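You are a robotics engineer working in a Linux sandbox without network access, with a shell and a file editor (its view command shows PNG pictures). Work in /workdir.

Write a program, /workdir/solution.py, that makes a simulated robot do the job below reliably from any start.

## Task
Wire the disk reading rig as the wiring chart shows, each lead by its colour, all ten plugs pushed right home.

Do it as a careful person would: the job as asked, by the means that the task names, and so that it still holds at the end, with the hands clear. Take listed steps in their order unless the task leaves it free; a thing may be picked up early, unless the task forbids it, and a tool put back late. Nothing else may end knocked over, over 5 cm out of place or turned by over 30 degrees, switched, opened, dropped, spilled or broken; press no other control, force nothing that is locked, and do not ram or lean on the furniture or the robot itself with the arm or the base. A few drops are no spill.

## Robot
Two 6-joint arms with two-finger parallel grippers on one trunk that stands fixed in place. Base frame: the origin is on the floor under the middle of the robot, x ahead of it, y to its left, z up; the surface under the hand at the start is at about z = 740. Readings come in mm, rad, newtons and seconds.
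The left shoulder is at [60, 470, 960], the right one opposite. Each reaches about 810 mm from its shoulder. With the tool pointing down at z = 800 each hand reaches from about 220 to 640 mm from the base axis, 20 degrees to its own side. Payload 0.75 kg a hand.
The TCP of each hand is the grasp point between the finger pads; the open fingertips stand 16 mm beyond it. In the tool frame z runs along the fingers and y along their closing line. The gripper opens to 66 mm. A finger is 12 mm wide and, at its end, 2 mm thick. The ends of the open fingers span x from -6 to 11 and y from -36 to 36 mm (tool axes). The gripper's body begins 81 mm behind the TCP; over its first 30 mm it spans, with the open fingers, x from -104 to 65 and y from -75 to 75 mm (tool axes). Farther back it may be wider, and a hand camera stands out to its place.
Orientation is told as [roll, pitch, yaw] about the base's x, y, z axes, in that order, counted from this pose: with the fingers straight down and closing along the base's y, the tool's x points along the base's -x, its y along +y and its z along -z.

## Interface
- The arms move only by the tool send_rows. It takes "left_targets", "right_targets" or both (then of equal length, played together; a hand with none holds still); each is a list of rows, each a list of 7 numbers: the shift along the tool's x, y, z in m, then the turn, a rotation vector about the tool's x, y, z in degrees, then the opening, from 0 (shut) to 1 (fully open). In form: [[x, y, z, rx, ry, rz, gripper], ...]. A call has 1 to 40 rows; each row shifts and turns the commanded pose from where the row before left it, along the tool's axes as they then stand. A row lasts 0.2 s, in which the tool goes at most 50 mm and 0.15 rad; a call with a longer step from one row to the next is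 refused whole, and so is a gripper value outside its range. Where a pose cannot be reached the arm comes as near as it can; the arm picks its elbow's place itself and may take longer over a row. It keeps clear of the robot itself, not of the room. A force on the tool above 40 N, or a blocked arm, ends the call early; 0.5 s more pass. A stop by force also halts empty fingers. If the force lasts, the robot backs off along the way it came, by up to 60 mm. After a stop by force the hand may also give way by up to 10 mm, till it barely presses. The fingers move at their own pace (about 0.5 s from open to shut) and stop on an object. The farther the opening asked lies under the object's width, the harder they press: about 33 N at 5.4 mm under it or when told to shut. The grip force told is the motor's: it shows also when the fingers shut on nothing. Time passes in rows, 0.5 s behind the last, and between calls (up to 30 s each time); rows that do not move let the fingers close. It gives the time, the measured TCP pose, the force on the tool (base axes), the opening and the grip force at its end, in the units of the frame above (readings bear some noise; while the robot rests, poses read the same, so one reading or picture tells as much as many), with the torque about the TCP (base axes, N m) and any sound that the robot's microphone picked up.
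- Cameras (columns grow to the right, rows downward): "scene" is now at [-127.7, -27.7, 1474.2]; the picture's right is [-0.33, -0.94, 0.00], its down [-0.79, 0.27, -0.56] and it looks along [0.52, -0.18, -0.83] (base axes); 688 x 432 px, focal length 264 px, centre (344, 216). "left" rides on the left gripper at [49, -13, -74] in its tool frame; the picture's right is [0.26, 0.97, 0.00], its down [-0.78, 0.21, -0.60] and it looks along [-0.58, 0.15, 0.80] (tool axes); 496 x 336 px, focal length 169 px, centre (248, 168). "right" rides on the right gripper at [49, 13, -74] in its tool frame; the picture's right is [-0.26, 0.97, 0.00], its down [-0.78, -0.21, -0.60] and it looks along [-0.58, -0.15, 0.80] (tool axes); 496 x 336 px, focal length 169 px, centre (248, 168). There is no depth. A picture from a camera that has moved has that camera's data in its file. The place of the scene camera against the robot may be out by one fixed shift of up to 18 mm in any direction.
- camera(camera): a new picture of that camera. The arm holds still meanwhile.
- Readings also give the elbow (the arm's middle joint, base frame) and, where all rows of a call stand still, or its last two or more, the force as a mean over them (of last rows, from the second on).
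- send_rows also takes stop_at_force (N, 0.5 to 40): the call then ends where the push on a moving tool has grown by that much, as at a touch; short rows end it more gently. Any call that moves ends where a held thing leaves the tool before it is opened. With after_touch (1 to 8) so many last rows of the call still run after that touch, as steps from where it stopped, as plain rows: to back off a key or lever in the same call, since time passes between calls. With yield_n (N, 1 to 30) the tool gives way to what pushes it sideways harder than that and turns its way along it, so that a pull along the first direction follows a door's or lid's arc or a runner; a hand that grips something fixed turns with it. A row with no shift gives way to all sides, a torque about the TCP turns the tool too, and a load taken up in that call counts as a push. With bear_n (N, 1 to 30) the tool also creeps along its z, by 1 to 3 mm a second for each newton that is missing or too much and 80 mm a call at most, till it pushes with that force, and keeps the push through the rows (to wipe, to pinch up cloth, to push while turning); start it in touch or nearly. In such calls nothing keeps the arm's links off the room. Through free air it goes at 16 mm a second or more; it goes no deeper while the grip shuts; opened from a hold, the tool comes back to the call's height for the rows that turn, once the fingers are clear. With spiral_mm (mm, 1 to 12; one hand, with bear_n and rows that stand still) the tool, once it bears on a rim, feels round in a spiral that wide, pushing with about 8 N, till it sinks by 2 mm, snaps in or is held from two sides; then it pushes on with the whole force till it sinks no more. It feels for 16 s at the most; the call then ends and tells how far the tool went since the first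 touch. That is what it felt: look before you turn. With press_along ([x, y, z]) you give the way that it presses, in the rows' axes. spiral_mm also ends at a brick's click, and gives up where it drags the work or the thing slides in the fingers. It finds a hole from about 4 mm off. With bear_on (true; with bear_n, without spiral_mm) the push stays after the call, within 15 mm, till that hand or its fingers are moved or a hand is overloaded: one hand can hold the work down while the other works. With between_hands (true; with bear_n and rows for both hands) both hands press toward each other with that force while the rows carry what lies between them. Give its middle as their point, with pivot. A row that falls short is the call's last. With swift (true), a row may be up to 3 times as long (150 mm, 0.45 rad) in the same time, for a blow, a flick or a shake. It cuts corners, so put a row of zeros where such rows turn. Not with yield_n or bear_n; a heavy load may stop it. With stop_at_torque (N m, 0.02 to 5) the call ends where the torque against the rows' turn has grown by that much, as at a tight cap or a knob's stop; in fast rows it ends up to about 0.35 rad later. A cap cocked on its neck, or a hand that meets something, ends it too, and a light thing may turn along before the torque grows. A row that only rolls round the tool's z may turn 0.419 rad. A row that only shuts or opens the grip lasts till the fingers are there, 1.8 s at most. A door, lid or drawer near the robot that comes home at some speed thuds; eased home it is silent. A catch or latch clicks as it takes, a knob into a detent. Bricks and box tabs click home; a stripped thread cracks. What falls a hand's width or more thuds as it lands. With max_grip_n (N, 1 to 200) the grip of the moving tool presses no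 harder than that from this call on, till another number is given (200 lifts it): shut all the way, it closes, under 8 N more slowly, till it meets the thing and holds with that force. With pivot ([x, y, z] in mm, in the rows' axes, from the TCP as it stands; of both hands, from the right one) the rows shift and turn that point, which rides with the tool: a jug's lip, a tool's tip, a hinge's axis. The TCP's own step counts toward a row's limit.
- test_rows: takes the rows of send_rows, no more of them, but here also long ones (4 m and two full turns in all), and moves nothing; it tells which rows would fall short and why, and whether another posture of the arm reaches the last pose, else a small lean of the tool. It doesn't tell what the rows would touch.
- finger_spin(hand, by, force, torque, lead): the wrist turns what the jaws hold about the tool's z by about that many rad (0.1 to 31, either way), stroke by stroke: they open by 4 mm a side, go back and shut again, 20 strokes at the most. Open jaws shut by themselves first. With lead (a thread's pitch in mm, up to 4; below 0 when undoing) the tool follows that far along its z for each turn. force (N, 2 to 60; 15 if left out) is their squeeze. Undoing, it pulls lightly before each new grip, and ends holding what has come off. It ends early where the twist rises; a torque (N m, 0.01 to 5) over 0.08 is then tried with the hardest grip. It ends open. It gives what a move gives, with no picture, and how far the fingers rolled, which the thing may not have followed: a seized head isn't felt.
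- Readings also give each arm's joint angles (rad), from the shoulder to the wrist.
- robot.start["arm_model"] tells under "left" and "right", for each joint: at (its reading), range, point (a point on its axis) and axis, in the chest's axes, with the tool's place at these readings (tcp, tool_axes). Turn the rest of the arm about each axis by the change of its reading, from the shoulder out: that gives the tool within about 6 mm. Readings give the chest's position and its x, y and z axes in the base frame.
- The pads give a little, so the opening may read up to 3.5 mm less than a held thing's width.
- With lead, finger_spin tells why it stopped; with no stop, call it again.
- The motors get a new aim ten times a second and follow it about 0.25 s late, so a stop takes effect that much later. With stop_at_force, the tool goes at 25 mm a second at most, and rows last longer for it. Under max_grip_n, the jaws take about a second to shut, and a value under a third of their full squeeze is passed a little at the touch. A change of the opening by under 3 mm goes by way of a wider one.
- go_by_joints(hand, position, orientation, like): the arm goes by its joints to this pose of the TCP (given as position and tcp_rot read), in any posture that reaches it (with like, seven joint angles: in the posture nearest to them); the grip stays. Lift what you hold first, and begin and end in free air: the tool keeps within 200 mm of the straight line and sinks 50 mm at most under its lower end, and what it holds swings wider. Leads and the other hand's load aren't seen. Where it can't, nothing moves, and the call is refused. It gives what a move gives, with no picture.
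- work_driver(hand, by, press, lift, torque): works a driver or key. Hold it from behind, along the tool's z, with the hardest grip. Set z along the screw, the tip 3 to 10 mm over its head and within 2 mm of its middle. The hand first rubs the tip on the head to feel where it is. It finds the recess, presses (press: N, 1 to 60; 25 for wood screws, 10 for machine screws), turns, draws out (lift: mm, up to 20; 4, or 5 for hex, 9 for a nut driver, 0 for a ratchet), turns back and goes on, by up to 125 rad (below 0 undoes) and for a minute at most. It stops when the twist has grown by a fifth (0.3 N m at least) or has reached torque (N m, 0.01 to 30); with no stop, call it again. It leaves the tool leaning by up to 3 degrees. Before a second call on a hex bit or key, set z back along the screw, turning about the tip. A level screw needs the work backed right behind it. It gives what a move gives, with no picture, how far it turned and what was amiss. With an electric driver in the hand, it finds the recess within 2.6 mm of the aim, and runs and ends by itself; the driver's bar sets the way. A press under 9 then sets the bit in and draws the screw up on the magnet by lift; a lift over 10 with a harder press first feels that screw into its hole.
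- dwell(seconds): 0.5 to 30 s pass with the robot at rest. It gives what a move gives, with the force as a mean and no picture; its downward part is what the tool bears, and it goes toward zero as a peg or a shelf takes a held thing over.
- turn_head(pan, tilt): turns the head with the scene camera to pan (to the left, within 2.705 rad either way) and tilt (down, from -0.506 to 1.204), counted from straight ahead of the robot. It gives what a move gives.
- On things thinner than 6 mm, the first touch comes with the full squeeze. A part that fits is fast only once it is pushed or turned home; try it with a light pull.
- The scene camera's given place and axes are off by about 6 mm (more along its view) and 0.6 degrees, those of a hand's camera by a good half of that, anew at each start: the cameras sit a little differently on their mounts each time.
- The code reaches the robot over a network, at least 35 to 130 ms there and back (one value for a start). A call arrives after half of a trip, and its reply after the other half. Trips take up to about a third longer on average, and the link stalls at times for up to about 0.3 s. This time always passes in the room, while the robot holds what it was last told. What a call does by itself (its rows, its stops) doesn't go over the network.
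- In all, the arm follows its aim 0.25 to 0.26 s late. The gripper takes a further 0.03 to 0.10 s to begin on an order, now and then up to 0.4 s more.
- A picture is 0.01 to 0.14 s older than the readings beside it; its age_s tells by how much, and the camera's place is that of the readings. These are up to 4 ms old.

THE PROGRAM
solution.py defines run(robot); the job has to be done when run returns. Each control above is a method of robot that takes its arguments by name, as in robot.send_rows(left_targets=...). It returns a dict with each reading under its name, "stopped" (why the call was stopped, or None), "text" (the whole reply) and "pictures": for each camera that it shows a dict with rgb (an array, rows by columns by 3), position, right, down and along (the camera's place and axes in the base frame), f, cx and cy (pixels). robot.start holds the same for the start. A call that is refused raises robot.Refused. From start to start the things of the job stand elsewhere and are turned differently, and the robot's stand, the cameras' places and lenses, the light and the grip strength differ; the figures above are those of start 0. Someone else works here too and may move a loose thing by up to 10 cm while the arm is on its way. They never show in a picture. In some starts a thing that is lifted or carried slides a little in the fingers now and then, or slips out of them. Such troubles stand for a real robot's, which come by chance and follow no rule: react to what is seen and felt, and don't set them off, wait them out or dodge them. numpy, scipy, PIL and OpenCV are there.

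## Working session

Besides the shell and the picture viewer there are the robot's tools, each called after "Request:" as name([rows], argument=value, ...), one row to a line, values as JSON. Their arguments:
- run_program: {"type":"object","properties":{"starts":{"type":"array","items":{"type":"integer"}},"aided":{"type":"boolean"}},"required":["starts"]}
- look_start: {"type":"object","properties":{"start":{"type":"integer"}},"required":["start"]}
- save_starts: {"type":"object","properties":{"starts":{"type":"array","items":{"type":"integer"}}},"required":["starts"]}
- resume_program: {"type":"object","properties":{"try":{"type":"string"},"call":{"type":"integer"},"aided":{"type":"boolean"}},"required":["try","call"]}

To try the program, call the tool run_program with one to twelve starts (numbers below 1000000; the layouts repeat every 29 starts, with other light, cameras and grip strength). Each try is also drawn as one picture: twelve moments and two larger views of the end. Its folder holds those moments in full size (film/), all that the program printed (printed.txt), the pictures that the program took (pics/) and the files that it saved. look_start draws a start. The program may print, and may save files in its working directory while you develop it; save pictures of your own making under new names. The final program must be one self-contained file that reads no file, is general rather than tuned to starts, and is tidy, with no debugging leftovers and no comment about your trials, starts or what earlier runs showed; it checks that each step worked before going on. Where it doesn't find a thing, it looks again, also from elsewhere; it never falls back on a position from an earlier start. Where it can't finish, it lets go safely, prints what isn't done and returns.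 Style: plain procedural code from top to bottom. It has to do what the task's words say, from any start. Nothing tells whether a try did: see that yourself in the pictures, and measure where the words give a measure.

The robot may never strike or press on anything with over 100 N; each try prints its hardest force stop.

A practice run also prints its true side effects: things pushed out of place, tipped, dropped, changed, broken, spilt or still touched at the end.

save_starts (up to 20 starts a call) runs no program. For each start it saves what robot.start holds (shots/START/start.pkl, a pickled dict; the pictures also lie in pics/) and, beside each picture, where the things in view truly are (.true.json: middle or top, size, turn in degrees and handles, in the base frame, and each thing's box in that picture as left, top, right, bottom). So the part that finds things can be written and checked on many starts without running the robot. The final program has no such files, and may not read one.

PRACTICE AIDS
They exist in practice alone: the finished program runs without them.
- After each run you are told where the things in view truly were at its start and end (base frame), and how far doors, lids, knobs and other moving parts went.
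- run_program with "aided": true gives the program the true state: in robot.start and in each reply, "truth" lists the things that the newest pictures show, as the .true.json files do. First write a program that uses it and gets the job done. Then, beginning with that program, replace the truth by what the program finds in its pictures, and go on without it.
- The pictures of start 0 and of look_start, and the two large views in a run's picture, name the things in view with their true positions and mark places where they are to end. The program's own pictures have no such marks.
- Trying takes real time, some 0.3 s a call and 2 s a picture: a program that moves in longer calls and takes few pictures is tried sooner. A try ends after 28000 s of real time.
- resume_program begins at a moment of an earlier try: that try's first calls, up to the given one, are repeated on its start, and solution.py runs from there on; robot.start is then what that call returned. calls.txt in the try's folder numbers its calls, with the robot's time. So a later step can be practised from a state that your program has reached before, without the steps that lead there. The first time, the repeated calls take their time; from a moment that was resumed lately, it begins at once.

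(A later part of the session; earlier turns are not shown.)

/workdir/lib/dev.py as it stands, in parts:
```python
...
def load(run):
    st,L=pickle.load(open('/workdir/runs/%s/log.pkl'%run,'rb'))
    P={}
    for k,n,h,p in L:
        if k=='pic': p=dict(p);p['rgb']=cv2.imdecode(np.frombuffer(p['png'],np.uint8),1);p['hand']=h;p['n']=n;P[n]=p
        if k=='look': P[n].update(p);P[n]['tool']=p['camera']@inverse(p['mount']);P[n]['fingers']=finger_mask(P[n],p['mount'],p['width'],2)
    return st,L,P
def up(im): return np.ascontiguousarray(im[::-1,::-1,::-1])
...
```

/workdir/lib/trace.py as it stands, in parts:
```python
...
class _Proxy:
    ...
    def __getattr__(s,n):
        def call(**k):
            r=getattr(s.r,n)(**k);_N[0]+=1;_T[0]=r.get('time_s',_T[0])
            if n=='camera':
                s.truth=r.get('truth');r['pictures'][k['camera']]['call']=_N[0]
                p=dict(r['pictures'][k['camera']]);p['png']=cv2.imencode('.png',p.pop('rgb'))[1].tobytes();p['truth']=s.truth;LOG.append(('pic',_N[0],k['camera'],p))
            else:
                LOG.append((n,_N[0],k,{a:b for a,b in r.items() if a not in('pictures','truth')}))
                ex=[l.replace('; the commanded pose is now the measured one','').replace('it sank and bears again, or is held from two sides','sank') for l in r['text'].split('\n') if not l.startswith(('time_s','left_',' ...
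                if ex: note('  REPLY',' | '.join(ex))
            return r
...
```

View /workdir/runs/009_start1/film.png

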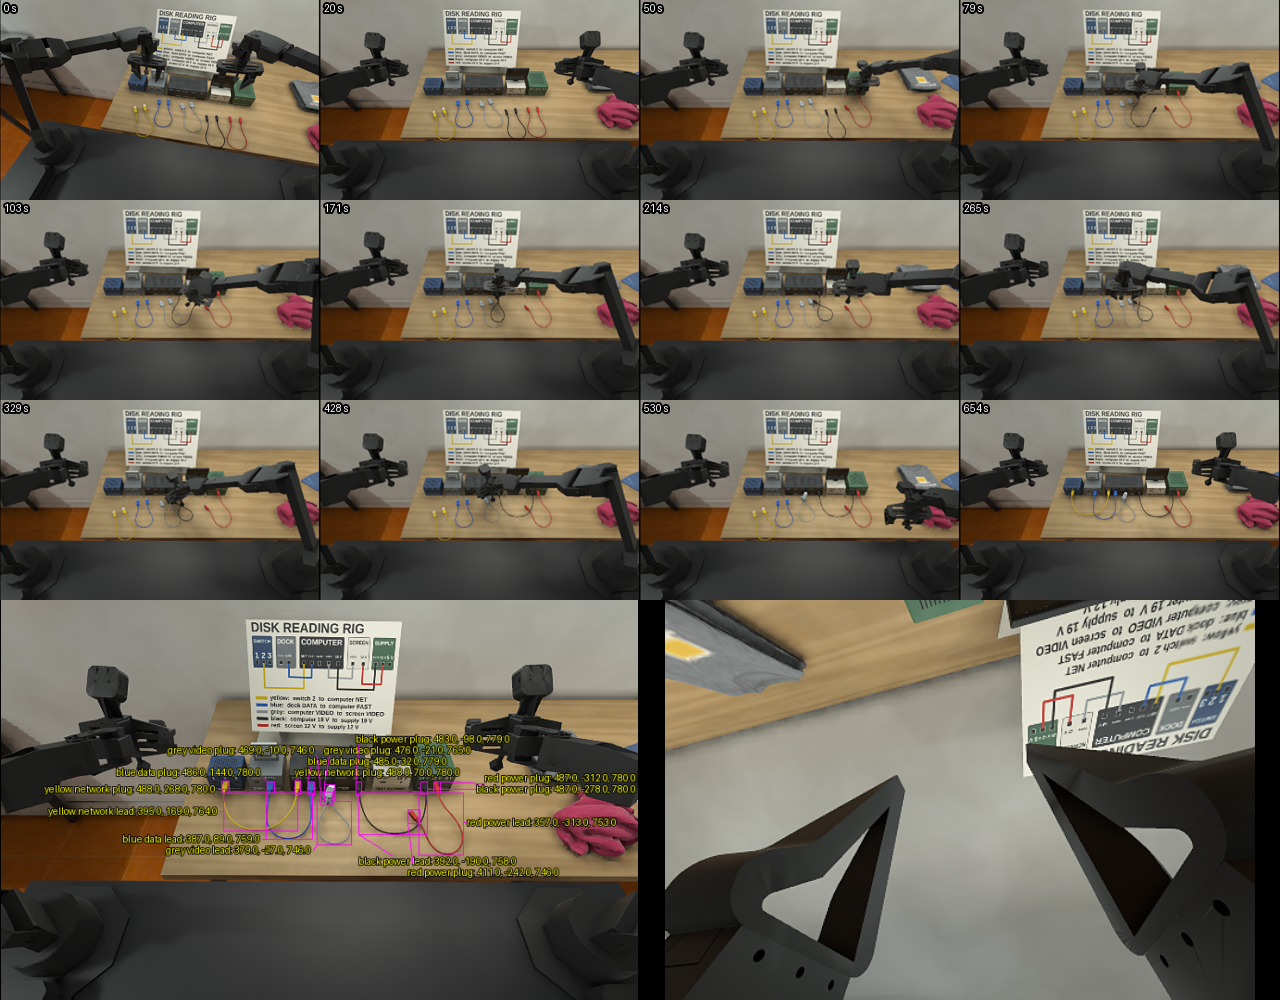

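```bash
cd /workdir && for s in 5 8; do echo == $s; cat runs/009_start$s/trace.txt | grep -v -e '  look' -e settle -e 'first touch' -e 'plug_in.*OK' -e '()$' -e FORCE | cut -c1-170 | awk '!/lying_plugs.*black/'; done
```

```text
== 5
[5 6s] fit_mount [ 42.9 -13.2 -72.5 -31.2 -24.1 72.4] 0.82
[10 16s] fit_mount [ 48.6 12.4 -75.1 -25.6 -33.5 100.7] 0.88
[12 21s] find_rig [508.4 33. 740. 0. 0. 0. ] 0.89
[16 26s] lying_plugs pic16 red (([-117.6 -202.2 -4.4], 0.74), ([-121.7 -254.5 -4.5], 0.70))
[16 26s] choose_grip red (R, [-121.7 -254.5 5.9 0.3 -0. -4.5], supply 12 V, 20)
[23 35s] grip red [ 0.1 0. 0.2 0. -0.1 0. ] width 10.80
[28 41s] check_hold [-0.1 0. 0.1 -0. -0.7 -0.1] fit (0.77, 0.94)
[31 47s] push red supply 12 V from [-1.5 0.6 -0.5 -0.1 -0.2 0.1] to [-0.3 0.1 0.6] [-3.4 -1.1 5.5] 10.80
[34 50s] in_socket red supply 12 V [ 0.7 -0. -0.1 0.3 0.4 -0.6] (1.00, 0.95)
[36 52s] lying_plugs pic36 red (([-111. -190.9 48.8], 0.71))
[36 52s] choose_grip red (R, [-111. -190.9 5.9 -0. -0. 48.8], screen 12 V, 25)
[43 61s] grip red [ 1.1 0. 0.9 0. -0. 0. ] width 10.80
[48 69s] check_hold [-0.3 0.1 0.2 -0.1 0.3 0.3] fit (0.76, 0.94)
[51 77s] push red screen 12 V from [-1.2 1. -0.1 -0.1 -0.2 -0. ] to [ 0.5 0.1 -0.6] [-4.2 -2.9 8.2] 10.80
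[54 80s] in_socket red screen 12 V [ 1. -0.3 -0.4 -0.4 0.7 -1.5] (1.00, 0.94)
[56 82s] choose_grip black (R, [ -87.4 -114.8 5.9 -0. 0. -9.5], computer 19 V, 25)
[62 90s] grip black [-1.4 0. -1. 0. 0.7 0. ] width 10.90
[67 96s] check_hold [-0.3 -0.1 0.2 -0.1 -0.3 0.1] fit (0.79, 0.42)
[70 102s] push black computer 19 V from [-1.9 0.5 -0.7 0. -0.2 0.2] to [ 0.8 -0.1 -1. ] [-2.9 -4.5 1. ] 10.80
[73 105s] in_socket black computer 19 V FAILED (1.00, 0.11)
[81 115s] choose_grip black (R, [ -93. -168.9 5.9 0. 0. -17.6], computer 19 V, 25)
[88 125s] grip black [ 0.1 0. -0.4 0. 0.2 0. ] width 10.80
[93 131s] check_hold [-0. -0.1 0.6 -0.1 -0.5 0.1] fit (0.79, 0.34)
[96 151s] push black computer 19 V from [-19.6 11.2 0.5 0.2 1.2 0.5] to [-28.9 10.7 -0.5] [-13.1 10.1 2.2] 10.80
[99 153s] check_hold [-0.1 -0.1 -0.1 -0.1 0. 0.1] fit (0.79, 0.48)
[102 173s] push black computer 19 V from [-18.6 9.4 1.5 0.7 0.6 1. ] to [-29.3 7.9 2.5] [-12.6 2.7 -0.2] 10.80
[105 175s] check_hold [ 0.1 -0.1 -0. -0.1 -0.4 -0.1] fit (0.81, 0.52)
[108 194s] push black computer 19 V from [-17.9 10. 1.7 0.6 0.4 0.4] to [-28.8 8.8 1.9] [-15.6 -6.2 1.4] 10.80
[108 194s] plug_in black computer 19 V FAILED
[118 206s] choose_grip black (R, [-39.4 -45.8 5.9 -0. 0.1 44.3], computer 19 V, 25)
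[126 217s] grip black [0.7 0. 0.4 0. 0.1 0. ] width 10.90
[131 225s] check_hold [ 1.5 -0.2 -2.1 -0.1 10.7 0. ] fit (0.77, 0.21)
[134 246s] push black computer 19 V from [-18.9 11.9 -4.5 0.2 1. 1.4] to [-28.7 9.6 -5. ] [-12.1 -0.6 2.2] 10.80
[137 248s] check_hold FAILED fit (0.84, 0.19)
[137 248s] plug_in black computer 19 V FAILED
[151 268s] choose_grip black (R, [-45.6 -39.5 5.9 0. 0.1 50.1], computer 19 V, 25)
[163 286s] grip black [ 0.7 0. 0.9 0. -0.3 0. ] width 10.90
[168 294s] check_hold FAILED fit (0.80, 0.11)
[168 294s] plug_in black computer 19 V FAILED
[188 320s]   UNLOCATED L [-110.3 401.2 133.2 -0.6 -7.9 0.2] jump [-0.2 0.1 0.2 0. -0.1 0. ]
[190 322s]   UNLOCATED L [-108. 587.3 130.3 -0.8 -7.7 0.2] jump [-0. 0. 0. 0. -0. 0.]
[228 385s] lying_plugs pic228 grey (([-63.3 -20.5 31.1], 0.65), ([-89.6 17. 26.9], 0.34))
[230 388s] lying_plugs pic230 grey (([-89.4 16.9 27. ], 0.77), ([-63.2 -24.1 27.6], 0.53))
[230 388s] choose_grip grey (L, [-89.4 16.9 6.1 -0.4 -0. 27. ], computer VIDEO, 25)
[238 398s] grip grey [0.3 0. 0.5 0. 0.1 0. ] width 19.90
[243 405s] check_hold [-0.5 0.3 0.9 -0.2 0.5 -0.1] fit (0.95, 0.80)
[246 412s] push grey computer VIDEO from [-2.6 -0.6 -0.3 0.2 -0. 0.1] to [ 0.8 -0.9 0.4] [-5.2 7.2 2. ] 19.80
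[249 415s] in_socket grey computer VIDEO [-0.2 -0.6 0.8 -0.4 -0.6 -0.7] (1.00, 0.93)
[251 417s] lying_plugs pic251 grey (([-35.2 -26.3 24.7], 0.60))
[251 417s] choose_grip grey (R, [-35.2 -26.3 6.2 -0.1 -0.2 24.7], screen VIDEO, 30)
[261 432s] grip grey [-0.2 0. -1. 0. 0.4 0. ] width 19.80
[263 436s]   REPLY heard: pop
[266 439s] check_hold [ 0.5 -0.2 0.4 0. 1.4 -0.2] fit (0.84, 0.50)
[269 446s] push grey screen VIDEO from [-2.1 -0.4 -0.2 -0.3 0.1 -0. ] to [ 0.6 -0.4 -0.6] [-3.5 -3.3 5.1] 19.80
[272 449s] in_socket grey screen VIDEO [-0.1 0.1 0.2 0.3 0.6 -0.1] (1.00, 0.96)
[272 449s] lying_plugs pic251 blue (([-102.2 129.1 7.1], 0.61), ([-93.3 76.7 2.7], 0.56))
[278 458s] lying_plugs pic278 blue (([-102.3 129.1 8.4], 0.60), ([-93.5 76.3 1.5], 0.59))
[278 458s] choose_grip blue (L, [-93.5 76.3 5.1 -0.2 0.1 1.5], computer FAST, 20)
[283 465s]   UNLOCATED L [-109. 75.6 20.3 0. -19.4 2.6] jump [ 0. -0. -0. 0. -0. 0.]
[285 467s] grip blue [-1.7 0. -0.8 0. 0.3 0. ] width 15.80
[290 473s] check_hold [0.4 0.7 0.1 0.2 0.4 0.6] fit (0.88, 0.91)
[293 481s] push blue computer FAST from [-2. 2. -0.9 0.1 0.2 -0. ] to [ 0.7 -0.1 -0.4] [-3.9 3.8 3.5] 15.80
[296 484s] in_socket blue computer FAST [ 0.7 -0.3 0.6 -0.7 -0.7 -1.1] (1.00, 0.90)
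[298 486s] lying_plugs pic298 blue (([-91.3 140.6 34.7], 0.43))
[300 488s] lying_plugs pic300 blue (([-92.1 141.9 37.9], 0.58))
[300 488s] choose_grip blue (L, [-92.1 141.9 5.1 0.3 -0. 37.9], dock DATA, 20)
[306 496s] grip blue [-0.8 0. -0.5 0. -0.3 0. ] width 15.80
[311 504s] check_hold [-0.2 0.7 0.6 -0. 1.1 0.4] fit (0.94, 0.94)
[314 516s] push blue dock DATA from [-2.1 -0.5 -1.1 -0.2 0.1 -0.3] to [ 1.2 0. -1.6] [-2.1 2.1 6. ] 15.80
[317 519s] in_socket blue dock DATA [ 0.3 -0.3 -0.1 0.2 -0.2 -0.6] (1.00, 0.99)
[317 519s] lying_plugs pic300 yellow (([-65.9 239.6 20.3], 0.52), ([-45.6 189.9 19.3], 0.38))
[319 521s] lying_plugs pic319 yellow (([-66.3 240.5 22. ], 0.59), ([-46.2 190.9 19.9], 0.48))
[319 521s] choose_grip yellow (L, [-66.3 240.5 6.5 0. 0. 22. ], switch 2, 15)
[326 530s] grip yellow [ 0.6 0. -0.4 0. 0.1 0. ] width 12.90
[331 537s] check_hold [-0.8 0.5 0.5 -0.2 1.5 0.5] fit (0.83, 0.90)
[334 543s] push yellow switch 2 from [-1.4 -0.1 1.2 -0.1 -0.1 -0.2] to [ 0.1 0.3 -0.1] [-5.4 2. 5.9] 12.80
[337 546s] in_socket yellow switch 2 [ 0.7 -0.2 0.3 -0.3 -0.3 -0.2] (1.00, 0.97)
[339 548s] lying_plugs pic339 yellow (([-42.7 192.4 -14.1], 0.42))
[341 549s] lying_plugs pic341 yellow (([-42.6 191.3 -16.1], 0.42))
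[343 552s] lying_plugs pic343 yellow (([-42. 192. -15.3], 0.55))
[343 552s] choose_grip yellow (L, [-42. 192. 6.5 0.1 0. -15.3], computer NET, 20)
[349 559s] grip yellow [ 0.7 0. -0.8 0. -0.4 0. ] width 12.90
[354 566s] check_hold [-1.7 0.4 1.3 0. -0.2 0.1] fit (0.83, 0.86)
[357 573s] push yellow computer NET from [-1.8 -0.2 0. -0. -0.1 0. ] to [ 0.2 -0.2 0.7] [-4. 2.8 3.7] 12.80
[360 576s] in_socket yellow computer NET [ 1. -0.5 1.1 -1.5 -1.2 -1.5] (1.00, 0.99)
[362 580s] real 882 cpu 65
== 8
[5 6s] fit_mount [ 43.3 -11.7 -74.3 -31. -23.8 72.4] 0.91
[10 16s] fit_mount [ 43.2 13.1 -69.7 -25.7 -33.3 100.8] 0.90
[12 20s] find_rig [510.2 -21. 740. 0. 0. -2. ] 0.88
[16 26s] lying_plugs pic16 red (([-143.7 -209. 27.4], 0.71), ([-119.7 -255.5 27.3], 0.70))
[16 26s] choose_grip red (R, [-119.7 -255.5 5.9 0.1 0. 27.3], supply 12 V, 10)
[23 34s] grip red [-0.4 0. -0.3 0. 0.2 0. ] width 10.70
[28 41s] check_hold [-0.6 -0.3 2. -0.2 -3.2 -0.1] fit (0.83, 0.95)
[31 56s] push red supply 12 V from [-1.5 -1.3 0.1 -0.1 -0.2 -0.2] to [-2.9 -0.2 1.9] [-6.2 -3.2 3.8] 10.70
[32 73s] push red supply 12 V from [ 7.5 -0.1 1.6 -3.1 1.6 0.5] to [-3.3 0. 1.9] [-14.4 9.6 11.7] 10.70
[35 77s] check_hold [ 0. 0.2 0.1 -0.2 1.5 0.7] fit (0.96, 0.97)
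[38 84s] push red supply 12 V from [-0. -2.5 1. -0.1 -0.4 -0. ] to [-2. 0.3 1.6] [-4.1 -1.9 -4.2] 10.70
[41 88s] in_socket red supply 12 V [-0.8 -0.2 -0.1 -0. 0.1 -0.5] (1.00, 0.97)
[43 90s] lying_plugs pic43 red (([-142.1 -201.3 64.7], 0.68))
[43 90s] choose_grip red (R, [-142.1 -201.3 5.9 0. -0. 64.7], screen 12 V, 30)
[50 102s] grip red [0.5 0. 0.4 0. 0.1 0. ] width 10.70
[55 112s] check_hold [-1.1 -0.2 0.7 -0. 0.8 0.1] fit (0.78, 0.92)
[58 119s] push red screen 12 V from [-2.3 -1.2 0.1 0. -0. -0.2] to [ 0.8 0.1 -0.6] [-2.7 -2.1 4.5] 10.70
[61 122s] in_socket red screen 12 V [ 0.8 -0.3 -0.4 -0.5 0.3 -0.9] (1.00, 0.92)
[63 125s] choose_grip black (R, [-108.6 -78.9 5.9 -0.1 0. 17.7], computer 19 V, 25)
[70 134s] grip black [-1.5 0. 0.1 0. 0.2 0. ] width 11.00
[75 140s] check_hold [ 0.8 -0.1 0.4 -0.2 -0.9 0. ] fit (0.77, 0.44)
[78 149s] push black computer 19 V from [-1.2 -0.2 0.1 0.2 0.2 -0.1] to [ 1. 0.1 -0.9] [-3.6 -3. 2.4] 10.70
[81 153s] in_socket black computer 19 V FAILED (1.00, 0.10)
[89 161s] choose_grip black (R, [ -79.2 -143.6 5.9 -0.1 0.1 -25.6], computer 19 V, 25)
[96 172s] grip black [0.3 0. 0.6 0. 0.3 0. ] width 11.00
[101 178s] check_hold [ 0.1 -0.1 1.2 -0.1 -3.4 -0.1] fit (0.77, 0.41)
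[104 198s] push black computer 19 V from [-18.5 8.1 -5.7 -0.4 1.7 0.2] to [-28.7 9.9 -4.6] [-11.1 -3.5 2. ] 10.70
[107 200s] check_hold [ -2.5 0.1 4.5 0.2 -11.9 -0.5] fit (0.80, 0.49)
[110 221s] push black computer 19 V from [-19.8 8.1 1.7 -0.1 1.7 0.3] to [-29.5 2.5 -0.7] [-20.7 2.2 2.5] 10.70
[113 223s] check_hold [-2. -0.1 2.1 -0.2 -5.7 0.2] fit (0.84, 0.42)
[115 227s]   REPLY stops so far: 1, the hardest at 40 N | stopped in row 2 (right hand): the force on the tool passed its limit at 40 N (the readings are from after the s
[115 227s] travel FAILED R [-24.2 -82. 50.2 0.2 -4.3 0.4] [ 0.7 0.9 1. -0.1 1.2 0.8]
[115 227s] plug_in black computer 19 V FAILED
[116 228s]   REPLY stops so far: 1, the hardest at 40 N
[117 229s]   REPLY stops so far: 1, the hardest at 40 N
[118 231s]   REPLY stops so far: 1, the hardest at 40 N
[120 233s]   REPLY stops so far: 1, the hardest at 40 N
[122 236s]   REPLY stops so far: 1, the hardest at 40 N
[124 238s]   REPLY stops so far: 1, the hardest at 40 N
[126 241s]   REPLY stops so far: 1, the hardest at 40 N
[128 244s]   REPLY stops so far: 1, the hardest at 40 N
[130 248s]   REPLY stops so far: 1, the hardest at 40 N
[132 252s]   REPLY stops so far: 1, the hardest at 40 N
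[134 255s]   REPLY stops so far: 1, the hardest at 40 N
[136 258s]   REPLY stops so far: 1, the hardest at 40 N
[138 261s]   REPLY stops so far: 1, the hardest at 40 N
[140 264s]   REPLY stops so far: 1, the hardest at 40 N
[142 267s]   REPLY stops so far: 1, the hardest at 40 N
[143 269s]   REPLY stops so far: 1, the hardest at 40 N
[144 272s]   REPLY stops so far: 1, the hardest at 40 N
[146 274s]   REPLY stops so far: 1, the hardest at 40 N
[148 277s]   REPLY stops so far: 1, the hardest at 40 N
[149 280s]   REPLY stops so far: 1, the hardest at 40 N
[150 282s]   REPLY stops so far: 1, the hardest at 40 N
[152 284s]   REPLY stops so far: 1, the hardest at 40 N
[154 288s]   REPLY stops so far: 1, the hardest at 40 N
[156 290s]   REPLY stops so far: 1, the hardest at 40 N
[157 292s]   REPLY stops so far: 1, the hardest at 40 N
[158 295s]   REPLY stops so far: 1, the hardest at 40 N
[160 297s]   REPLY stops so far: 1, the hardest at 40 N
[162 300s]   REPLY stops so far: 1, the hardest at 40 N
[163 300s]   UNLOCATED L [-110.4 401.4 134.9 -0.7 -8.2 0.1] jump [ 0.3 0. 0. -0.2 -0.1 -0. ]
[164 303s]   REPLY stops so far: 1, the hardest at 40 N
[165 303s]   UNLOCATED L [-111.4 589.8 129.5 -0.9 -7.7 0.1] jump [ 0. 0. 0. -0. -0. -0.]
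[166 305s]   REPLY stops so far: 1, the hardest at 40 N
[167 309s]   REPLY stops so far: 1, the hardest at 40 N
[168 311s]   REPLY stops so far: 1, the hardest at 40 N
[170 313s]   REPLY stops so far: 1, the hardest at 40 N
[171 313s] lying_plugs pic171 grey (([-100.9 19.7 20.8], 0.53), ([-89.5 -34.5 18.1], 0.51))
[171 313s] choose_grip grey (R, [-100.9 19.7 6.1 0. 0.1 20.8], computer VIDEO, 20)
[172 316s]   REPLY stops so far: 1, the hardest at 40 N
[173 318s]   REPLY stops so far: 1, the hardest at 40 N
[175 319s]   REPLY stops so far: 1, the hardest at 40 N
[177 321s]   REPLY stops so far: 1, the hardest at 40 N
[178 322s]   REPLY stops so far: 1, the hardest at 40 N
[178 322s] grip grey [-0.6 0. 0.9 0. -0.1 0. ] width 20.00
[179 324s]   REPLY stops so far: 1, the hardest at 40 N
[180 326s]   REPLY stops so far: 1, the hardest at 40 N
[181 327s]   REPLY stops so far: 1, the hardest at 40 N
[182 328s]   REPLY stops so far: 1, the hardest at 40 N
[183 328s] check_hold [-0.1 -0.2 1.6 0. -5.1 -0.1] fit (0.90, 0.88)
[184 330s]   REPLY stops so far: 1, the hardest at 40 N
[185 331s]   REPLY stops so far: 1, the hardest at 40 N
[186 348s] push grey computer VIDEO from [-2.1 0.5 -0.4 0.2 0. 0.1] to [-6.9 3.4 -5.4] [-28.1 -9.1 0.4] 19.70
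[187 350s]   REPLY stops so far: 1, the hardest at 40 N
[188 352s]   REPLY stops so far: 1, the hardest at 40 N
[189 352s] check_hold [-0.3 0. 0. 0.1 0.3 0.3] fit (0.91, 0.88)
[190 353s]   REPLY stops so far: 1, the hardest at 40 N
[191 354s]   REPLY stops so far: 1, the hardest at 40 N
[192 358s] push grey computer VIDEO from [ 0.4 -1.7 1.4 0.1 -0.2 -0.2] to [0.6 0.4 1.8] [-4.3 -5.4 0. ] 19.70
[193 360s]   REPLY stops so far: 1, the hardest at 40 N
[194 362s]   REPLY stops so far: 1, the hardest at 40 N
[195 362s] in_socket grey computer VIDEO [ 1.1 -0. -0.6 1.3 2.7 0.2] (1.00, 0.95)
[196 364s]   REPLY stops so far: 1, the hardest at 40 N
[197 364s] lying_plugs pic197 grey (([-84.5 -35.4 22.3], 0.41))
[198 366s]   REPLY stops so far: 1, the hardest at 40 N
[199 366s] lying_plugs pic199 grey (([-81.3 -30.2 26.5], 0.47))
[199 366s] choose_grip grey (R, [-81.3 -30.2 6.1 0. 0.1 26.5], screen VIDEO, 30)
[200 369s]   REPLY stops so far: 1, the hardest at 40 N
[201 371s]   REPLY stops so far: 1, the hardest at 40 N
[203 372s]   REPLY stops so far: 1, the hardest at 40 N
[205 374s]   REPLY stops so far: 1, the hardest at 40 N
[206 375s]   REPLY stops so far: 1, the hardest at 40 N
[207 377s]   REPLY stops so far: 1, the hardest at 40 N
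[207 377s] grip grey [ 1.1 0. 0.9 0. -0.3 0. ] width 20.00
[208 378s]   REPLY stops so far: 1, the hardest at 40 N
[209 380s]   REPLY stops so far: 1, the hardest at 40 N
[210 382s]   REPLY stops so far: 1, the hardest at 40 N
[211 383s]   REPLY stops so far: 1, the hardest at 40 N
[212 383s] check_hold [-0. -0.1 0.4 0.3 1.4 0. ] fit (0.89, 0.97)
[213 385s]   REPLY stops so far: 1, the hardest at 40 N
[214 386s]   REPLY stops so far: 1, the hardest at 40 N
[215 390s] push grey screen VIDEO from [-0.6 -0.2 -0.2 0.1 0. -0.1] to [ 0.4 0.2 -0. ] [-4.5 -3. 7.3] 19.70
[216 392s]   REPLY stops so far: 1, the hardest at 40 N
[217 393s]   REPLY stops so far: 1, the hardest at 40 N
[218 393s] in_socket grey screen VIDEO [-0. 0.1 0.3 -0.3 -0.6 -0.1] (1.00, 0.96)
[218 393s] lying_plugs pic199 blue (([-48.6 145.2 -3.2], 0.64), ([-51.9 93. -3.4], 0.53))
[219 396s]   REPLY stops so far: 1, the hardest at 40 N
[220 398s]   REPLY stops so far: 1, the hardest at 40 N
[221 400s]   REPLY stops so far: 1, the hardest at 40 N
[223 403s]   REPLY stops so far: 1, the hardest at 40 N
[224 403s] lying_plugs pic224 blue (([-52.3 92.9 -4. ], 0.60), ([-49.1 145.1 -3.8], 0.49))
[224 403s] choose_grip blue (L, [-49.1 145.1 5.1 -0. 0.2 -3.8], dock DATA, 20)
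[225 406s]   REPLY stops so far: 1, the hardest at 40 N
[226 407s]   REPLY stops so far: 1, the hardest at 40 N
[228 409s]   REPLY stops so far: 1, the hardest at 40 N
[230 410s]   REPLY stops so far: 1, the hardest at 40 N
[231 412s]   REPLY stops so far: 1, the hardest at 40 N
[231 412s] grip blue [0.4 0. 0.6 0. 0. 0. ] width 15.70
[232 413s]   REPLY stops so far: 1, the hardest at 40 N
[233 415s]   REPLY stops so far: 1, the hardest at 40 N
[234 416s]   REPLY stops so far: 1, the hardest at 40 N
[235 418s]   REPLY stops so far: 1, the hardest at 40 N
[236 418s] check_hold [-0.4 0.3 -0.5 0. 1.5 0.1] fit (0.86, 0.97)
[237 419s]   REPLY stops so far: 1, the hardest at 40 N
[238 420s]   REPLY stops so far: 1, the hardest at 40 N
[239 424s] push blue dock DATA from [-1.5 -0.5 -0.4 0.2 0.2 -0.1] to [ 0.5 -0.3 -0.4] [-4.2 2.5 5.3] 15.70
[240 425s]   REPLY stops so far: 1, the hardest at 40 N
[241 427s]   REPLY stops so far: 1, the hardest at 40 N
[242 427s] in_socket blue dock DATA [ 0.7 -0.5 -0.2 0.3 -0. -0.3] (1.00, 0.97)
[243 429s]   REPLY stops so far: 1, the hardest at 40 N
[244 429s] lying_plugs pic244 blue (([-52. 92.8 -3.8], 0.57))
[244 429s] choose_grip blue (L, [-52. 92.8 5.1 -0.1 0.2 -3.8], computer FAST, 20)
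[245 431s]   REPLY stops so far: 1, the hardest at 40 N
[246 432s]   REPLY stops so far: 1, the hardest at 40 N
[247 432s]   UNLOCATED L [-69.6 94.2 43.7 -1.1 -20. -3.6] jump [ 0.1 0.3 0. -0.1 0. -0.2]
[248 434s]   REPLY stops so far: 1, the hardest at 40 N
[249 434s]   UNLOCATED L [-70.6 95.8 20.5 -0.4 -19.9 -3.6] jump [ 0. 0. 0. -0. 0. -0.]
[250 435s]   REPLY stops so far: 1, the hardest at 40 N
[251 437s]   REPLY stops so far: 1, the hardest at 40 N
[251 437s] grip blue [-0.2 0. -0.7 0. 0.3 0. ] width 15.90
[252 438s]   REPLY stops so far: 1, the hardest at 40 N
[253 440s]   REPLY stops so far: 1, the hardest at 40 N
[254 441s]   REPLY stops so far: 1, the hardest at 40 N
[255 442s]   REPLY stops so far: 1, the hardest at 40 N
[256 442s] check_hold [ 0.6 0.5 -0.4 -0. -0.2 0.8] fit (0.85, 0.99)
[257 444s]   REPLY stops so far: 1, the hardest at 40 N
[258 445s]   REPLY stops so far: 1, the hardest at 40 N
[259 449s] push blue computer FAST from [-1.5 -0.7 -0.2 0. 0.1 0. ] to [ 0.5 -0.6 -1.6] [-4.2 4.2 1. ] 15.70
[260 450s]   REPLY stops so far: 1, the hardest at 40 N
[261 452s]   REPLY stops so far: 1, the hardest at 40 N
[262 452s] in_socket blue computer FAST [-0.1 -0.4 0.2 -0.5 -0.2 -0.1] (1.00, 0.86)
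[262 452s] lying_plugs pic244 yellow (([-97.9 292.4 14.1], 0.69), ([-85. 241.9 14.9], 0.69))
[263 455s]   REPLY stops so far: 1, the hardest at 40 N
[264 455s] lying_plugs pic264 yellow (([-98.8 292. 15.5], 0.67), ([-85.7 240.5 13.2], 0.59))
[264 455s] choose_grip yellow (L, [-98.8 292. 6.5 0.5 0.1 15.5], switch 2, 20)
[265 459s]   REPLY stops so far: 1, the hardest at 40 N
[266 460s]   REPLY stops so far: 1, the hardest at 40 N
[268 462s]   REPLY stops so far: 1, the hardest at 40 N
[269 462s]   UNLOCATED L [-114.6 288.6 21.4 3.4 -19.4 14.5] jump [ 0. 0.1 -0. 0. 0. 0.1]
[270 463s]   REPLY stops so far: 1, the hardest at 40 N
[271 464s]   REPLY stops so far: 1, the hardest at 40 N
[271 464s] grip yellow [-0. 0. -0.6 0. 0. 0. ] width 12.80
[272 466s]   REPLY stops so far: 1, the hardest at 40 N
[273 468s]   REPLY stops so far: 1, the hardest at 40 N
[274 469s]   REPLY stops so far: 1, the hardest at 40 N
[275 470s]   REPLY stops so far: 1, the hardest at 40 N
[276 470s] check_hold [-0.9 0.2 1.2 0.2 -1.3 -0.3] fit (0.82, 0.88)
[277 472s]   REPLY stops so far: 1, the hardest at 40 N
[278 472s]   REPLY stops so far: 1, the hardest at 40 N
[279 477s] push yellow switch 2 from [-1.9 0.8 -0.6 -0. 0.1 0.2] to [ 0.1 0.3 -0.4] [-1.5 0.7 4.6] 12.80
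[280 479s]   REPLY stops so far: 1, the hardest at 40 N
[281 480s]   REPLY stops so far: 1, the hardest at 40 N
[282 480s] in_socket yellow switch 2 [ 0.5 -0.4 0.4 -0.2 -0.7 -0.6] (1.00, 0.98)
[283 482s]   REPLY stops so far: 1, the hardest at 40 N
[284 482s] lying_plugs pic284 yellow (([-81.8 239.2 -1.1], 0.57))
[284 482s] choose_grip yellow (L, [-81.8 239.2 6.4 0.6 0. -1.1], computer NET, 15)
[285 484s]   REPLY stops so far: 1, the hardest at 40 N
[286 486s]   REPLY stops so far: 1, the hardest at 40 N
[288 487s]   REPLY stops so far: 1, the hardest at 40 N
[290 489s]   REPLY stops so far: 1, the hardest at 40 N
[291 490s]   REPLY stops so far: 1, the hardest at 40 N
[291 490s] grip yellow [-0.9 0. -0.1 0. 0.1 0. ] width 12.80
[292 492s]   REPLY stops so far: 1, the hardest at 40 N
[293 494s]   REPLY stops so far: 1, the hardest at 40 N
[294 496s]   REPLY stops so far: 1, the hardest at 40 N
[295 497s]   REPLY stops so far: 1, the hardest at 40 N
[296 497s] check_hold [ 0.1 0.4 1.5 0.1 -1.5 0.3] fit (0.87, 0.97)
[297 498s]   REPLY stops so far: 1, the hardest at 40 N
[298 499s]   REPLY stops so far: 1, the hardest at 40 N
[299 505s] push yellow computer NET from [-1.3 0.2 -0.4 -0.1 0.1 0.3] to [ 0.8 -0.3 -0.3] [-1.9 1.5 4. ] 12.80
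[300 506s]   REPLY stops so far: 1, the hardest at 40 N
[301 508s]   REPLY stops so far: 1, the hardest at 40 N
[302 508s] in_socket yellow computer NET [ 1.4 -0.6 0.9 -1.5 -0.8 -1.2] (1.00, 0.95)
[303 510s]   REPLY stops so far: 1, the hardest at 40 N
[304 513s]   REPLY stops so far: 1, the hardest at 40 N
[304 513s] real 748 cpu 53
```

```bash
cd /workdir && sed -i "s/'left joints allow','right joints allow'/'left joints allow','right joints allow','stops so far'/" lib/trace.py && cat > t.py <<'E'
exec(open('lib/dev.py').read())
ims=[]
for run,ns in (('009_start1',(50,56,58,242)),('009_start5',(67,73,75,251))):
    st,L,P=load(run)
    for n in ns: ims.append(up(P[n]['rgb']))
    print([k for k in L[0][3].keys()])
cv2.imwrite('v/a.png',np.vstack([np.hstack(ims[i:i+3]) for i in (0,3)]+[np.hstack(ims[6:]+[up(load('009_start1')[2][264]['rgb'])])]))
E
python3 t.py; cat lib/mont.py | head -20
```

```text
['stopped', 'text', 'time_s', 'left_position', 'left_tcp_rot', 'left_ft_force', 'left_wrist_torque', 'left_grip_width', 'left_grip_force', 'left_joint angles', 'left_elbow', 'right_position', 'right_tcp_rot', 'right_ft_force', 'right_wrist_torque', 'right_grip_width', 'right_grip_force', 'right_joint angles', 'right_elbow', "left joints allow a turn about the tool's z of", 'chest position', 'chest axes', 'head pan, tilt']
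['stopped', 'text', 'time_s', 'left_position', 'left_tcp_rot', 'left_ft_force', 'left_wrist_torque', 'left_grip_width', 'left_grip_force', 'left_joint angles', 'left_elbow', 'right_position', 'right_tcp_rot', 'right_ft_force', 'right_wrist_torque', 'right_grip_width', 'right_grip_force', 'right_joint angles', 'right_elbow', "left joints allow a turn about the tool's z of", 'chest position', 'chest axes', 'head pan, tilt']
import sys,cv2,numpy as np
def mont(ims,cols,out=None,scale=1,labels=None):
    ims=[cv2.resize(i,None,fx=scale,fy=scale,interpolation=cv2.INTER_CUBIC if scale>1 else cv2.INTER_AREA) if scale!=1 else i.copy() for i in ims]
    ims=[cv2.cvtColor(i,cv2.COLOR_GRAY2BGR) if i.ndim==2 else i for i in ims]
    h=max(i.shape[0] for i in ims);w=max(i.shape[1] for i in ims)
    rows=-(-len(ims)//cols)
    M=np.zeros((rows*h,cols*w,3),np.uint8)
    for k,i in enumerate(ims):
        if labels: cv2.putText(i,str(labels[k]),(3,13),0,0.45,(0,255,255),1)
        M[k//cols*h:k//cols*h+i.shape[0],k%cols*w:k%cols*w+i.shape[1]]=i
    if out: cv2.imwrite(out,M)
    return M
if __name__=='__main__':
    cols=int(sys.argv[1]);sc=float(sys.argv[2]);fs=sys.argv[3:]
    ims=[cv2.imread(f) for f in fs]
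    ims=[i[::-1,::-1].copy() if i.shape[:2]==(336,496) else i for i in ims]
    mont(ims,cols,'/workdir/v/a.png',sc,[f.split('/')[-1][:-4] for f in fs])
```

View /workdir/v/a.png

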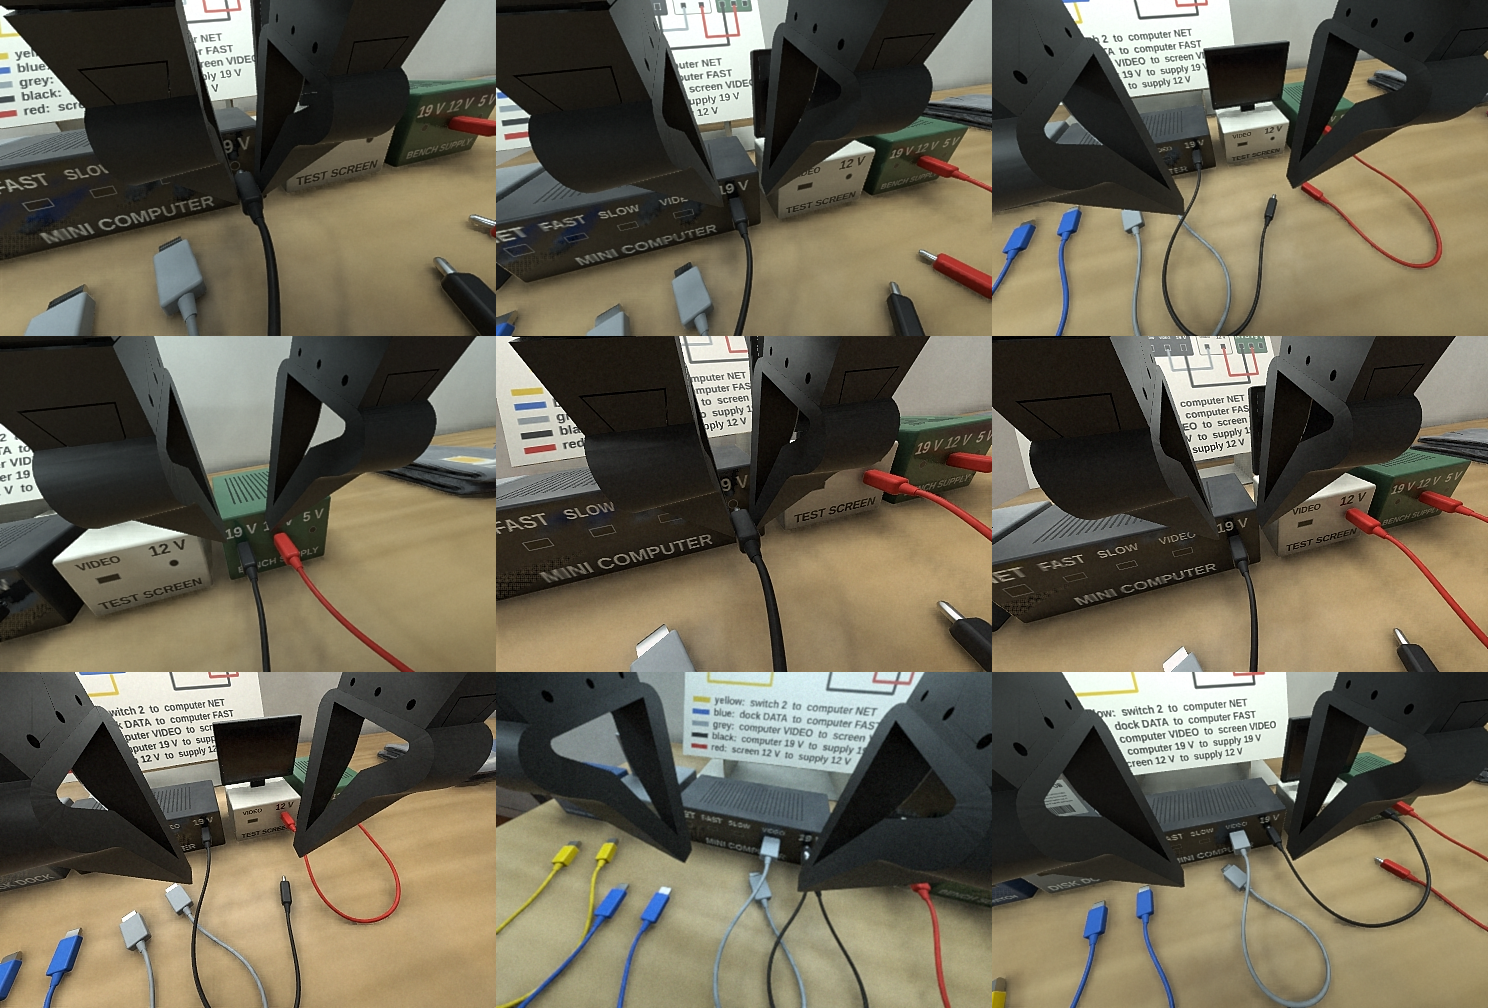

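```bash
cd /workdir && cat tp.py | head -30; ls shots/1 shots/1/pics; python3 -c "
import json;d=json.load(open([f for f in __import__('glob').glob('shots/1/pics/*scene.true.json')][0]));print(json.dumps(d)[:900])"; grep -A1 -B1 'push red' runs/009_start8/trace.txt | cut -c1-200|head -12;  grep -B1 'push grey' runs/009_start8/trace.txt | cut -c1-200|head -5
```

```text
exec(open('lib/dev.py').read())
runs=sys.argv[1:]
TP=[];FP=[];ims=[];lab=[]
for r in runs:
    st,L,P=load(r);P={n:p for n,p in P.items() if 'camera' in p}
    tr=[t for t in json.load(open('shots/%s/pics/000_scene.true.json'%r.split('start')[1]))['things'] if 'plug' in t['name']]
    D=[];t0=time.time()
    for n,p in P.items():
        for c in PLUGS:
            for T,q in lying_plugs(p,c):
                m=apply(T,((PLUGS[c][4]-PLUGS[c][0])/2,0,0))+p['rig'][:3,3]
                t=min([t for t in tr if t['name'].startswith(c)],key=lambda t:np.linalg.norm(t['centre']-m))
                D.append((n,c,q,*(m-t['centre'])[:2],(six(T)[5]-t['yaw']-90+180)%360-180,T))
    off=np.median([d[3:5] for d in D],axis=0);print(r,off,len(D),'%.2f s per call'%((time.time()-t0)/len(P)/5))
    for n,c,q,x,y,a,T in D:
        e=np.array([x,y])-off;dist=np.linalg.norm(T[:3,3]-P[n]['camera'][:3,3])
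        if np.linalg.norm(e)<7 and abs(a)<12: TP.append((q,*e,a,dist,list(PLUGS).index(c)))
        else:
            FP.append(q);print('  FP',n,c,'%.2f'%q,e,round(a),round(dist))
            im=P[n]['rgb'].copy()
            for u in project(P[n],apply(inverse(P[n]['camera'])@T,outline_points(P[n],T,plug_parts(c))[0])): cv2.circle(im,tuple(np.round(u).astype(int).tolist()),0,(255,0,255))
            if q>.3: ims.append(up(im));lab.append('%s %d %s %.2f'%(r,n,c,q))
TP=np.array(TP);print(len(TP),'q pct',np.percentile(TP[:,0],[2,10,25,50,75]))
for k,c in enumerate(PLUGS):
    s=TP[(TP[:,5]==k)&(TP[:,0]>.4)];print(c,(TP[:,5]==k).sum(),len(s),'q',np.median(s[:,0]).round(2),'mean',s[:,1:4].mean(0),'sd',s[:,1:4].std(0))
if ims: mont(ims[:9],3,'v/a.png',labels=lab)
shots/1:
pics
start.pkl

shots/1/pics:
000_left.json
000_left.png
000_left.true.json
000_right.json
000_right.png
000_right.true.json
000_scene.json
000_scene.png
000_scene.true.json
{"time_s": 0.0, "things": [{"name": "yellow network lead", "centre": [280.0, 178.0, 743.0], "corners": [[224.0, 186.0, 742.0], [249.0, 131.0, 742.0], [359.0, 185.0, 746.0], [338.0, 232.0, 746.0]], "top_z": 747.0, "box": [290, 242, 330, 295]}, {"name": "yellow network plug", "centre": [364.0, 244.0, 746.0], "size": [14.0, 13.0, 43.0], "yaw": -66.0, "tilt": 90, "foot_top_z": [740.0, 753.0], "box": [288, 229, 296, 247]}, {"name": "yellow network plug", "centre": [385.0, 196.0, 746.0], "size": [14.0, 13.0, 43.0], "yaw": -66.0, "tilt": 90, "foot_top_z": [740.0, 753.0], "box": [308, 225, 316, 242]}, {"name": "blue data lead", "centre": [347.0, 90.0, 743.0], "corners": [[298.0, 115.0, 742.0], [307.0, 51.0, 742.0], [424.0, 75.0, 745.0], [417.0, 126.0, 745.0]], "top_z": 745.0, "box": [332, 228, 371, 275]}, {"name": "blue data plug", "centre": [444.0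, 130.0, 745.0], "size": [17.0, 10.0, 41.0], "ya
[31 56s]   REPLY the right tool went since the first touch: [2.8, 0.2, 1.1] | stopped in row 2 (right hand): sank
[31 56s] push red supply 12 V from [-1.5 -1.3 0.1 -0.1 -0.2 -0.2] to [-2.9 -0.2 1.9] [-6.2 -3.2 3.8] 10.70
[32 73s]   REPLY the right tool went since the first touch: [-0.4, 0.6, 0.3]
[32 73s] push red supply 12 V from [ 7.5 -0.1 1.6 -3.1 1.6 0.5] to [-3.3 0. 1.9] [-14.4 9.6 11.7] 10.70
[35 77s]   look R [ -33.2 -298. 54. 0.3 -7.7 -0.7] jump [-0. -0. 0.1 0.1 -0. 0. ]
--
[38 84s]   REPLY the right tool went since the first touch: [4.2, 0.2, 0.1] | heard: snap | stopped in row 2 (right hand): sank
[38 84s] push red supply 12 V from [-0. -2.5 1. -0.1 -0.4 -0. ] to [-2. 0.3 1.6] [-4.1 -1.9 -4.2] 10.70
[38 84s] plug_in red supply 12 V OK
--
[58 119s]   REPLY the right tool went since the first touch: [5.8, 0.3, -0.3] | heard: snap | stopped in row 2 (right hand): sank
[58 119s] push red screen 12 V from [-2.3 -1.2 0.1 0. -0. -0.2] to [ 0.8 0.1 -0.6] [-2.7 -2.1 4.5] 10.70
[186 348s]   REPLY the right tool went since the first touch: [1.0, -0.6, -2.4] | stops so far: 1, the hardest at 40 N
[186 348s] push grey computer VIDEO from [-2.1 0.5 -0.4 0.2 0. 0.1] to [-6.9 3.4 -5.4] [-28.1 -9.1 0.4] 19.70
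--
[192 358s]   REPLY the right tool went since the first touch: [5.8, 0.0, 0.0] | heard: snap | stops so far: 1, the hardest at 40 N | stopped in row 2 (right hand): sank
[192 358s] push grey computer VIDEO from [ 0.4 -1.7 1.4 0.1 -0.2 -0.2] to [0.6 0.4 1.8] [-4.3 -5.4 0. ] 19.70
```

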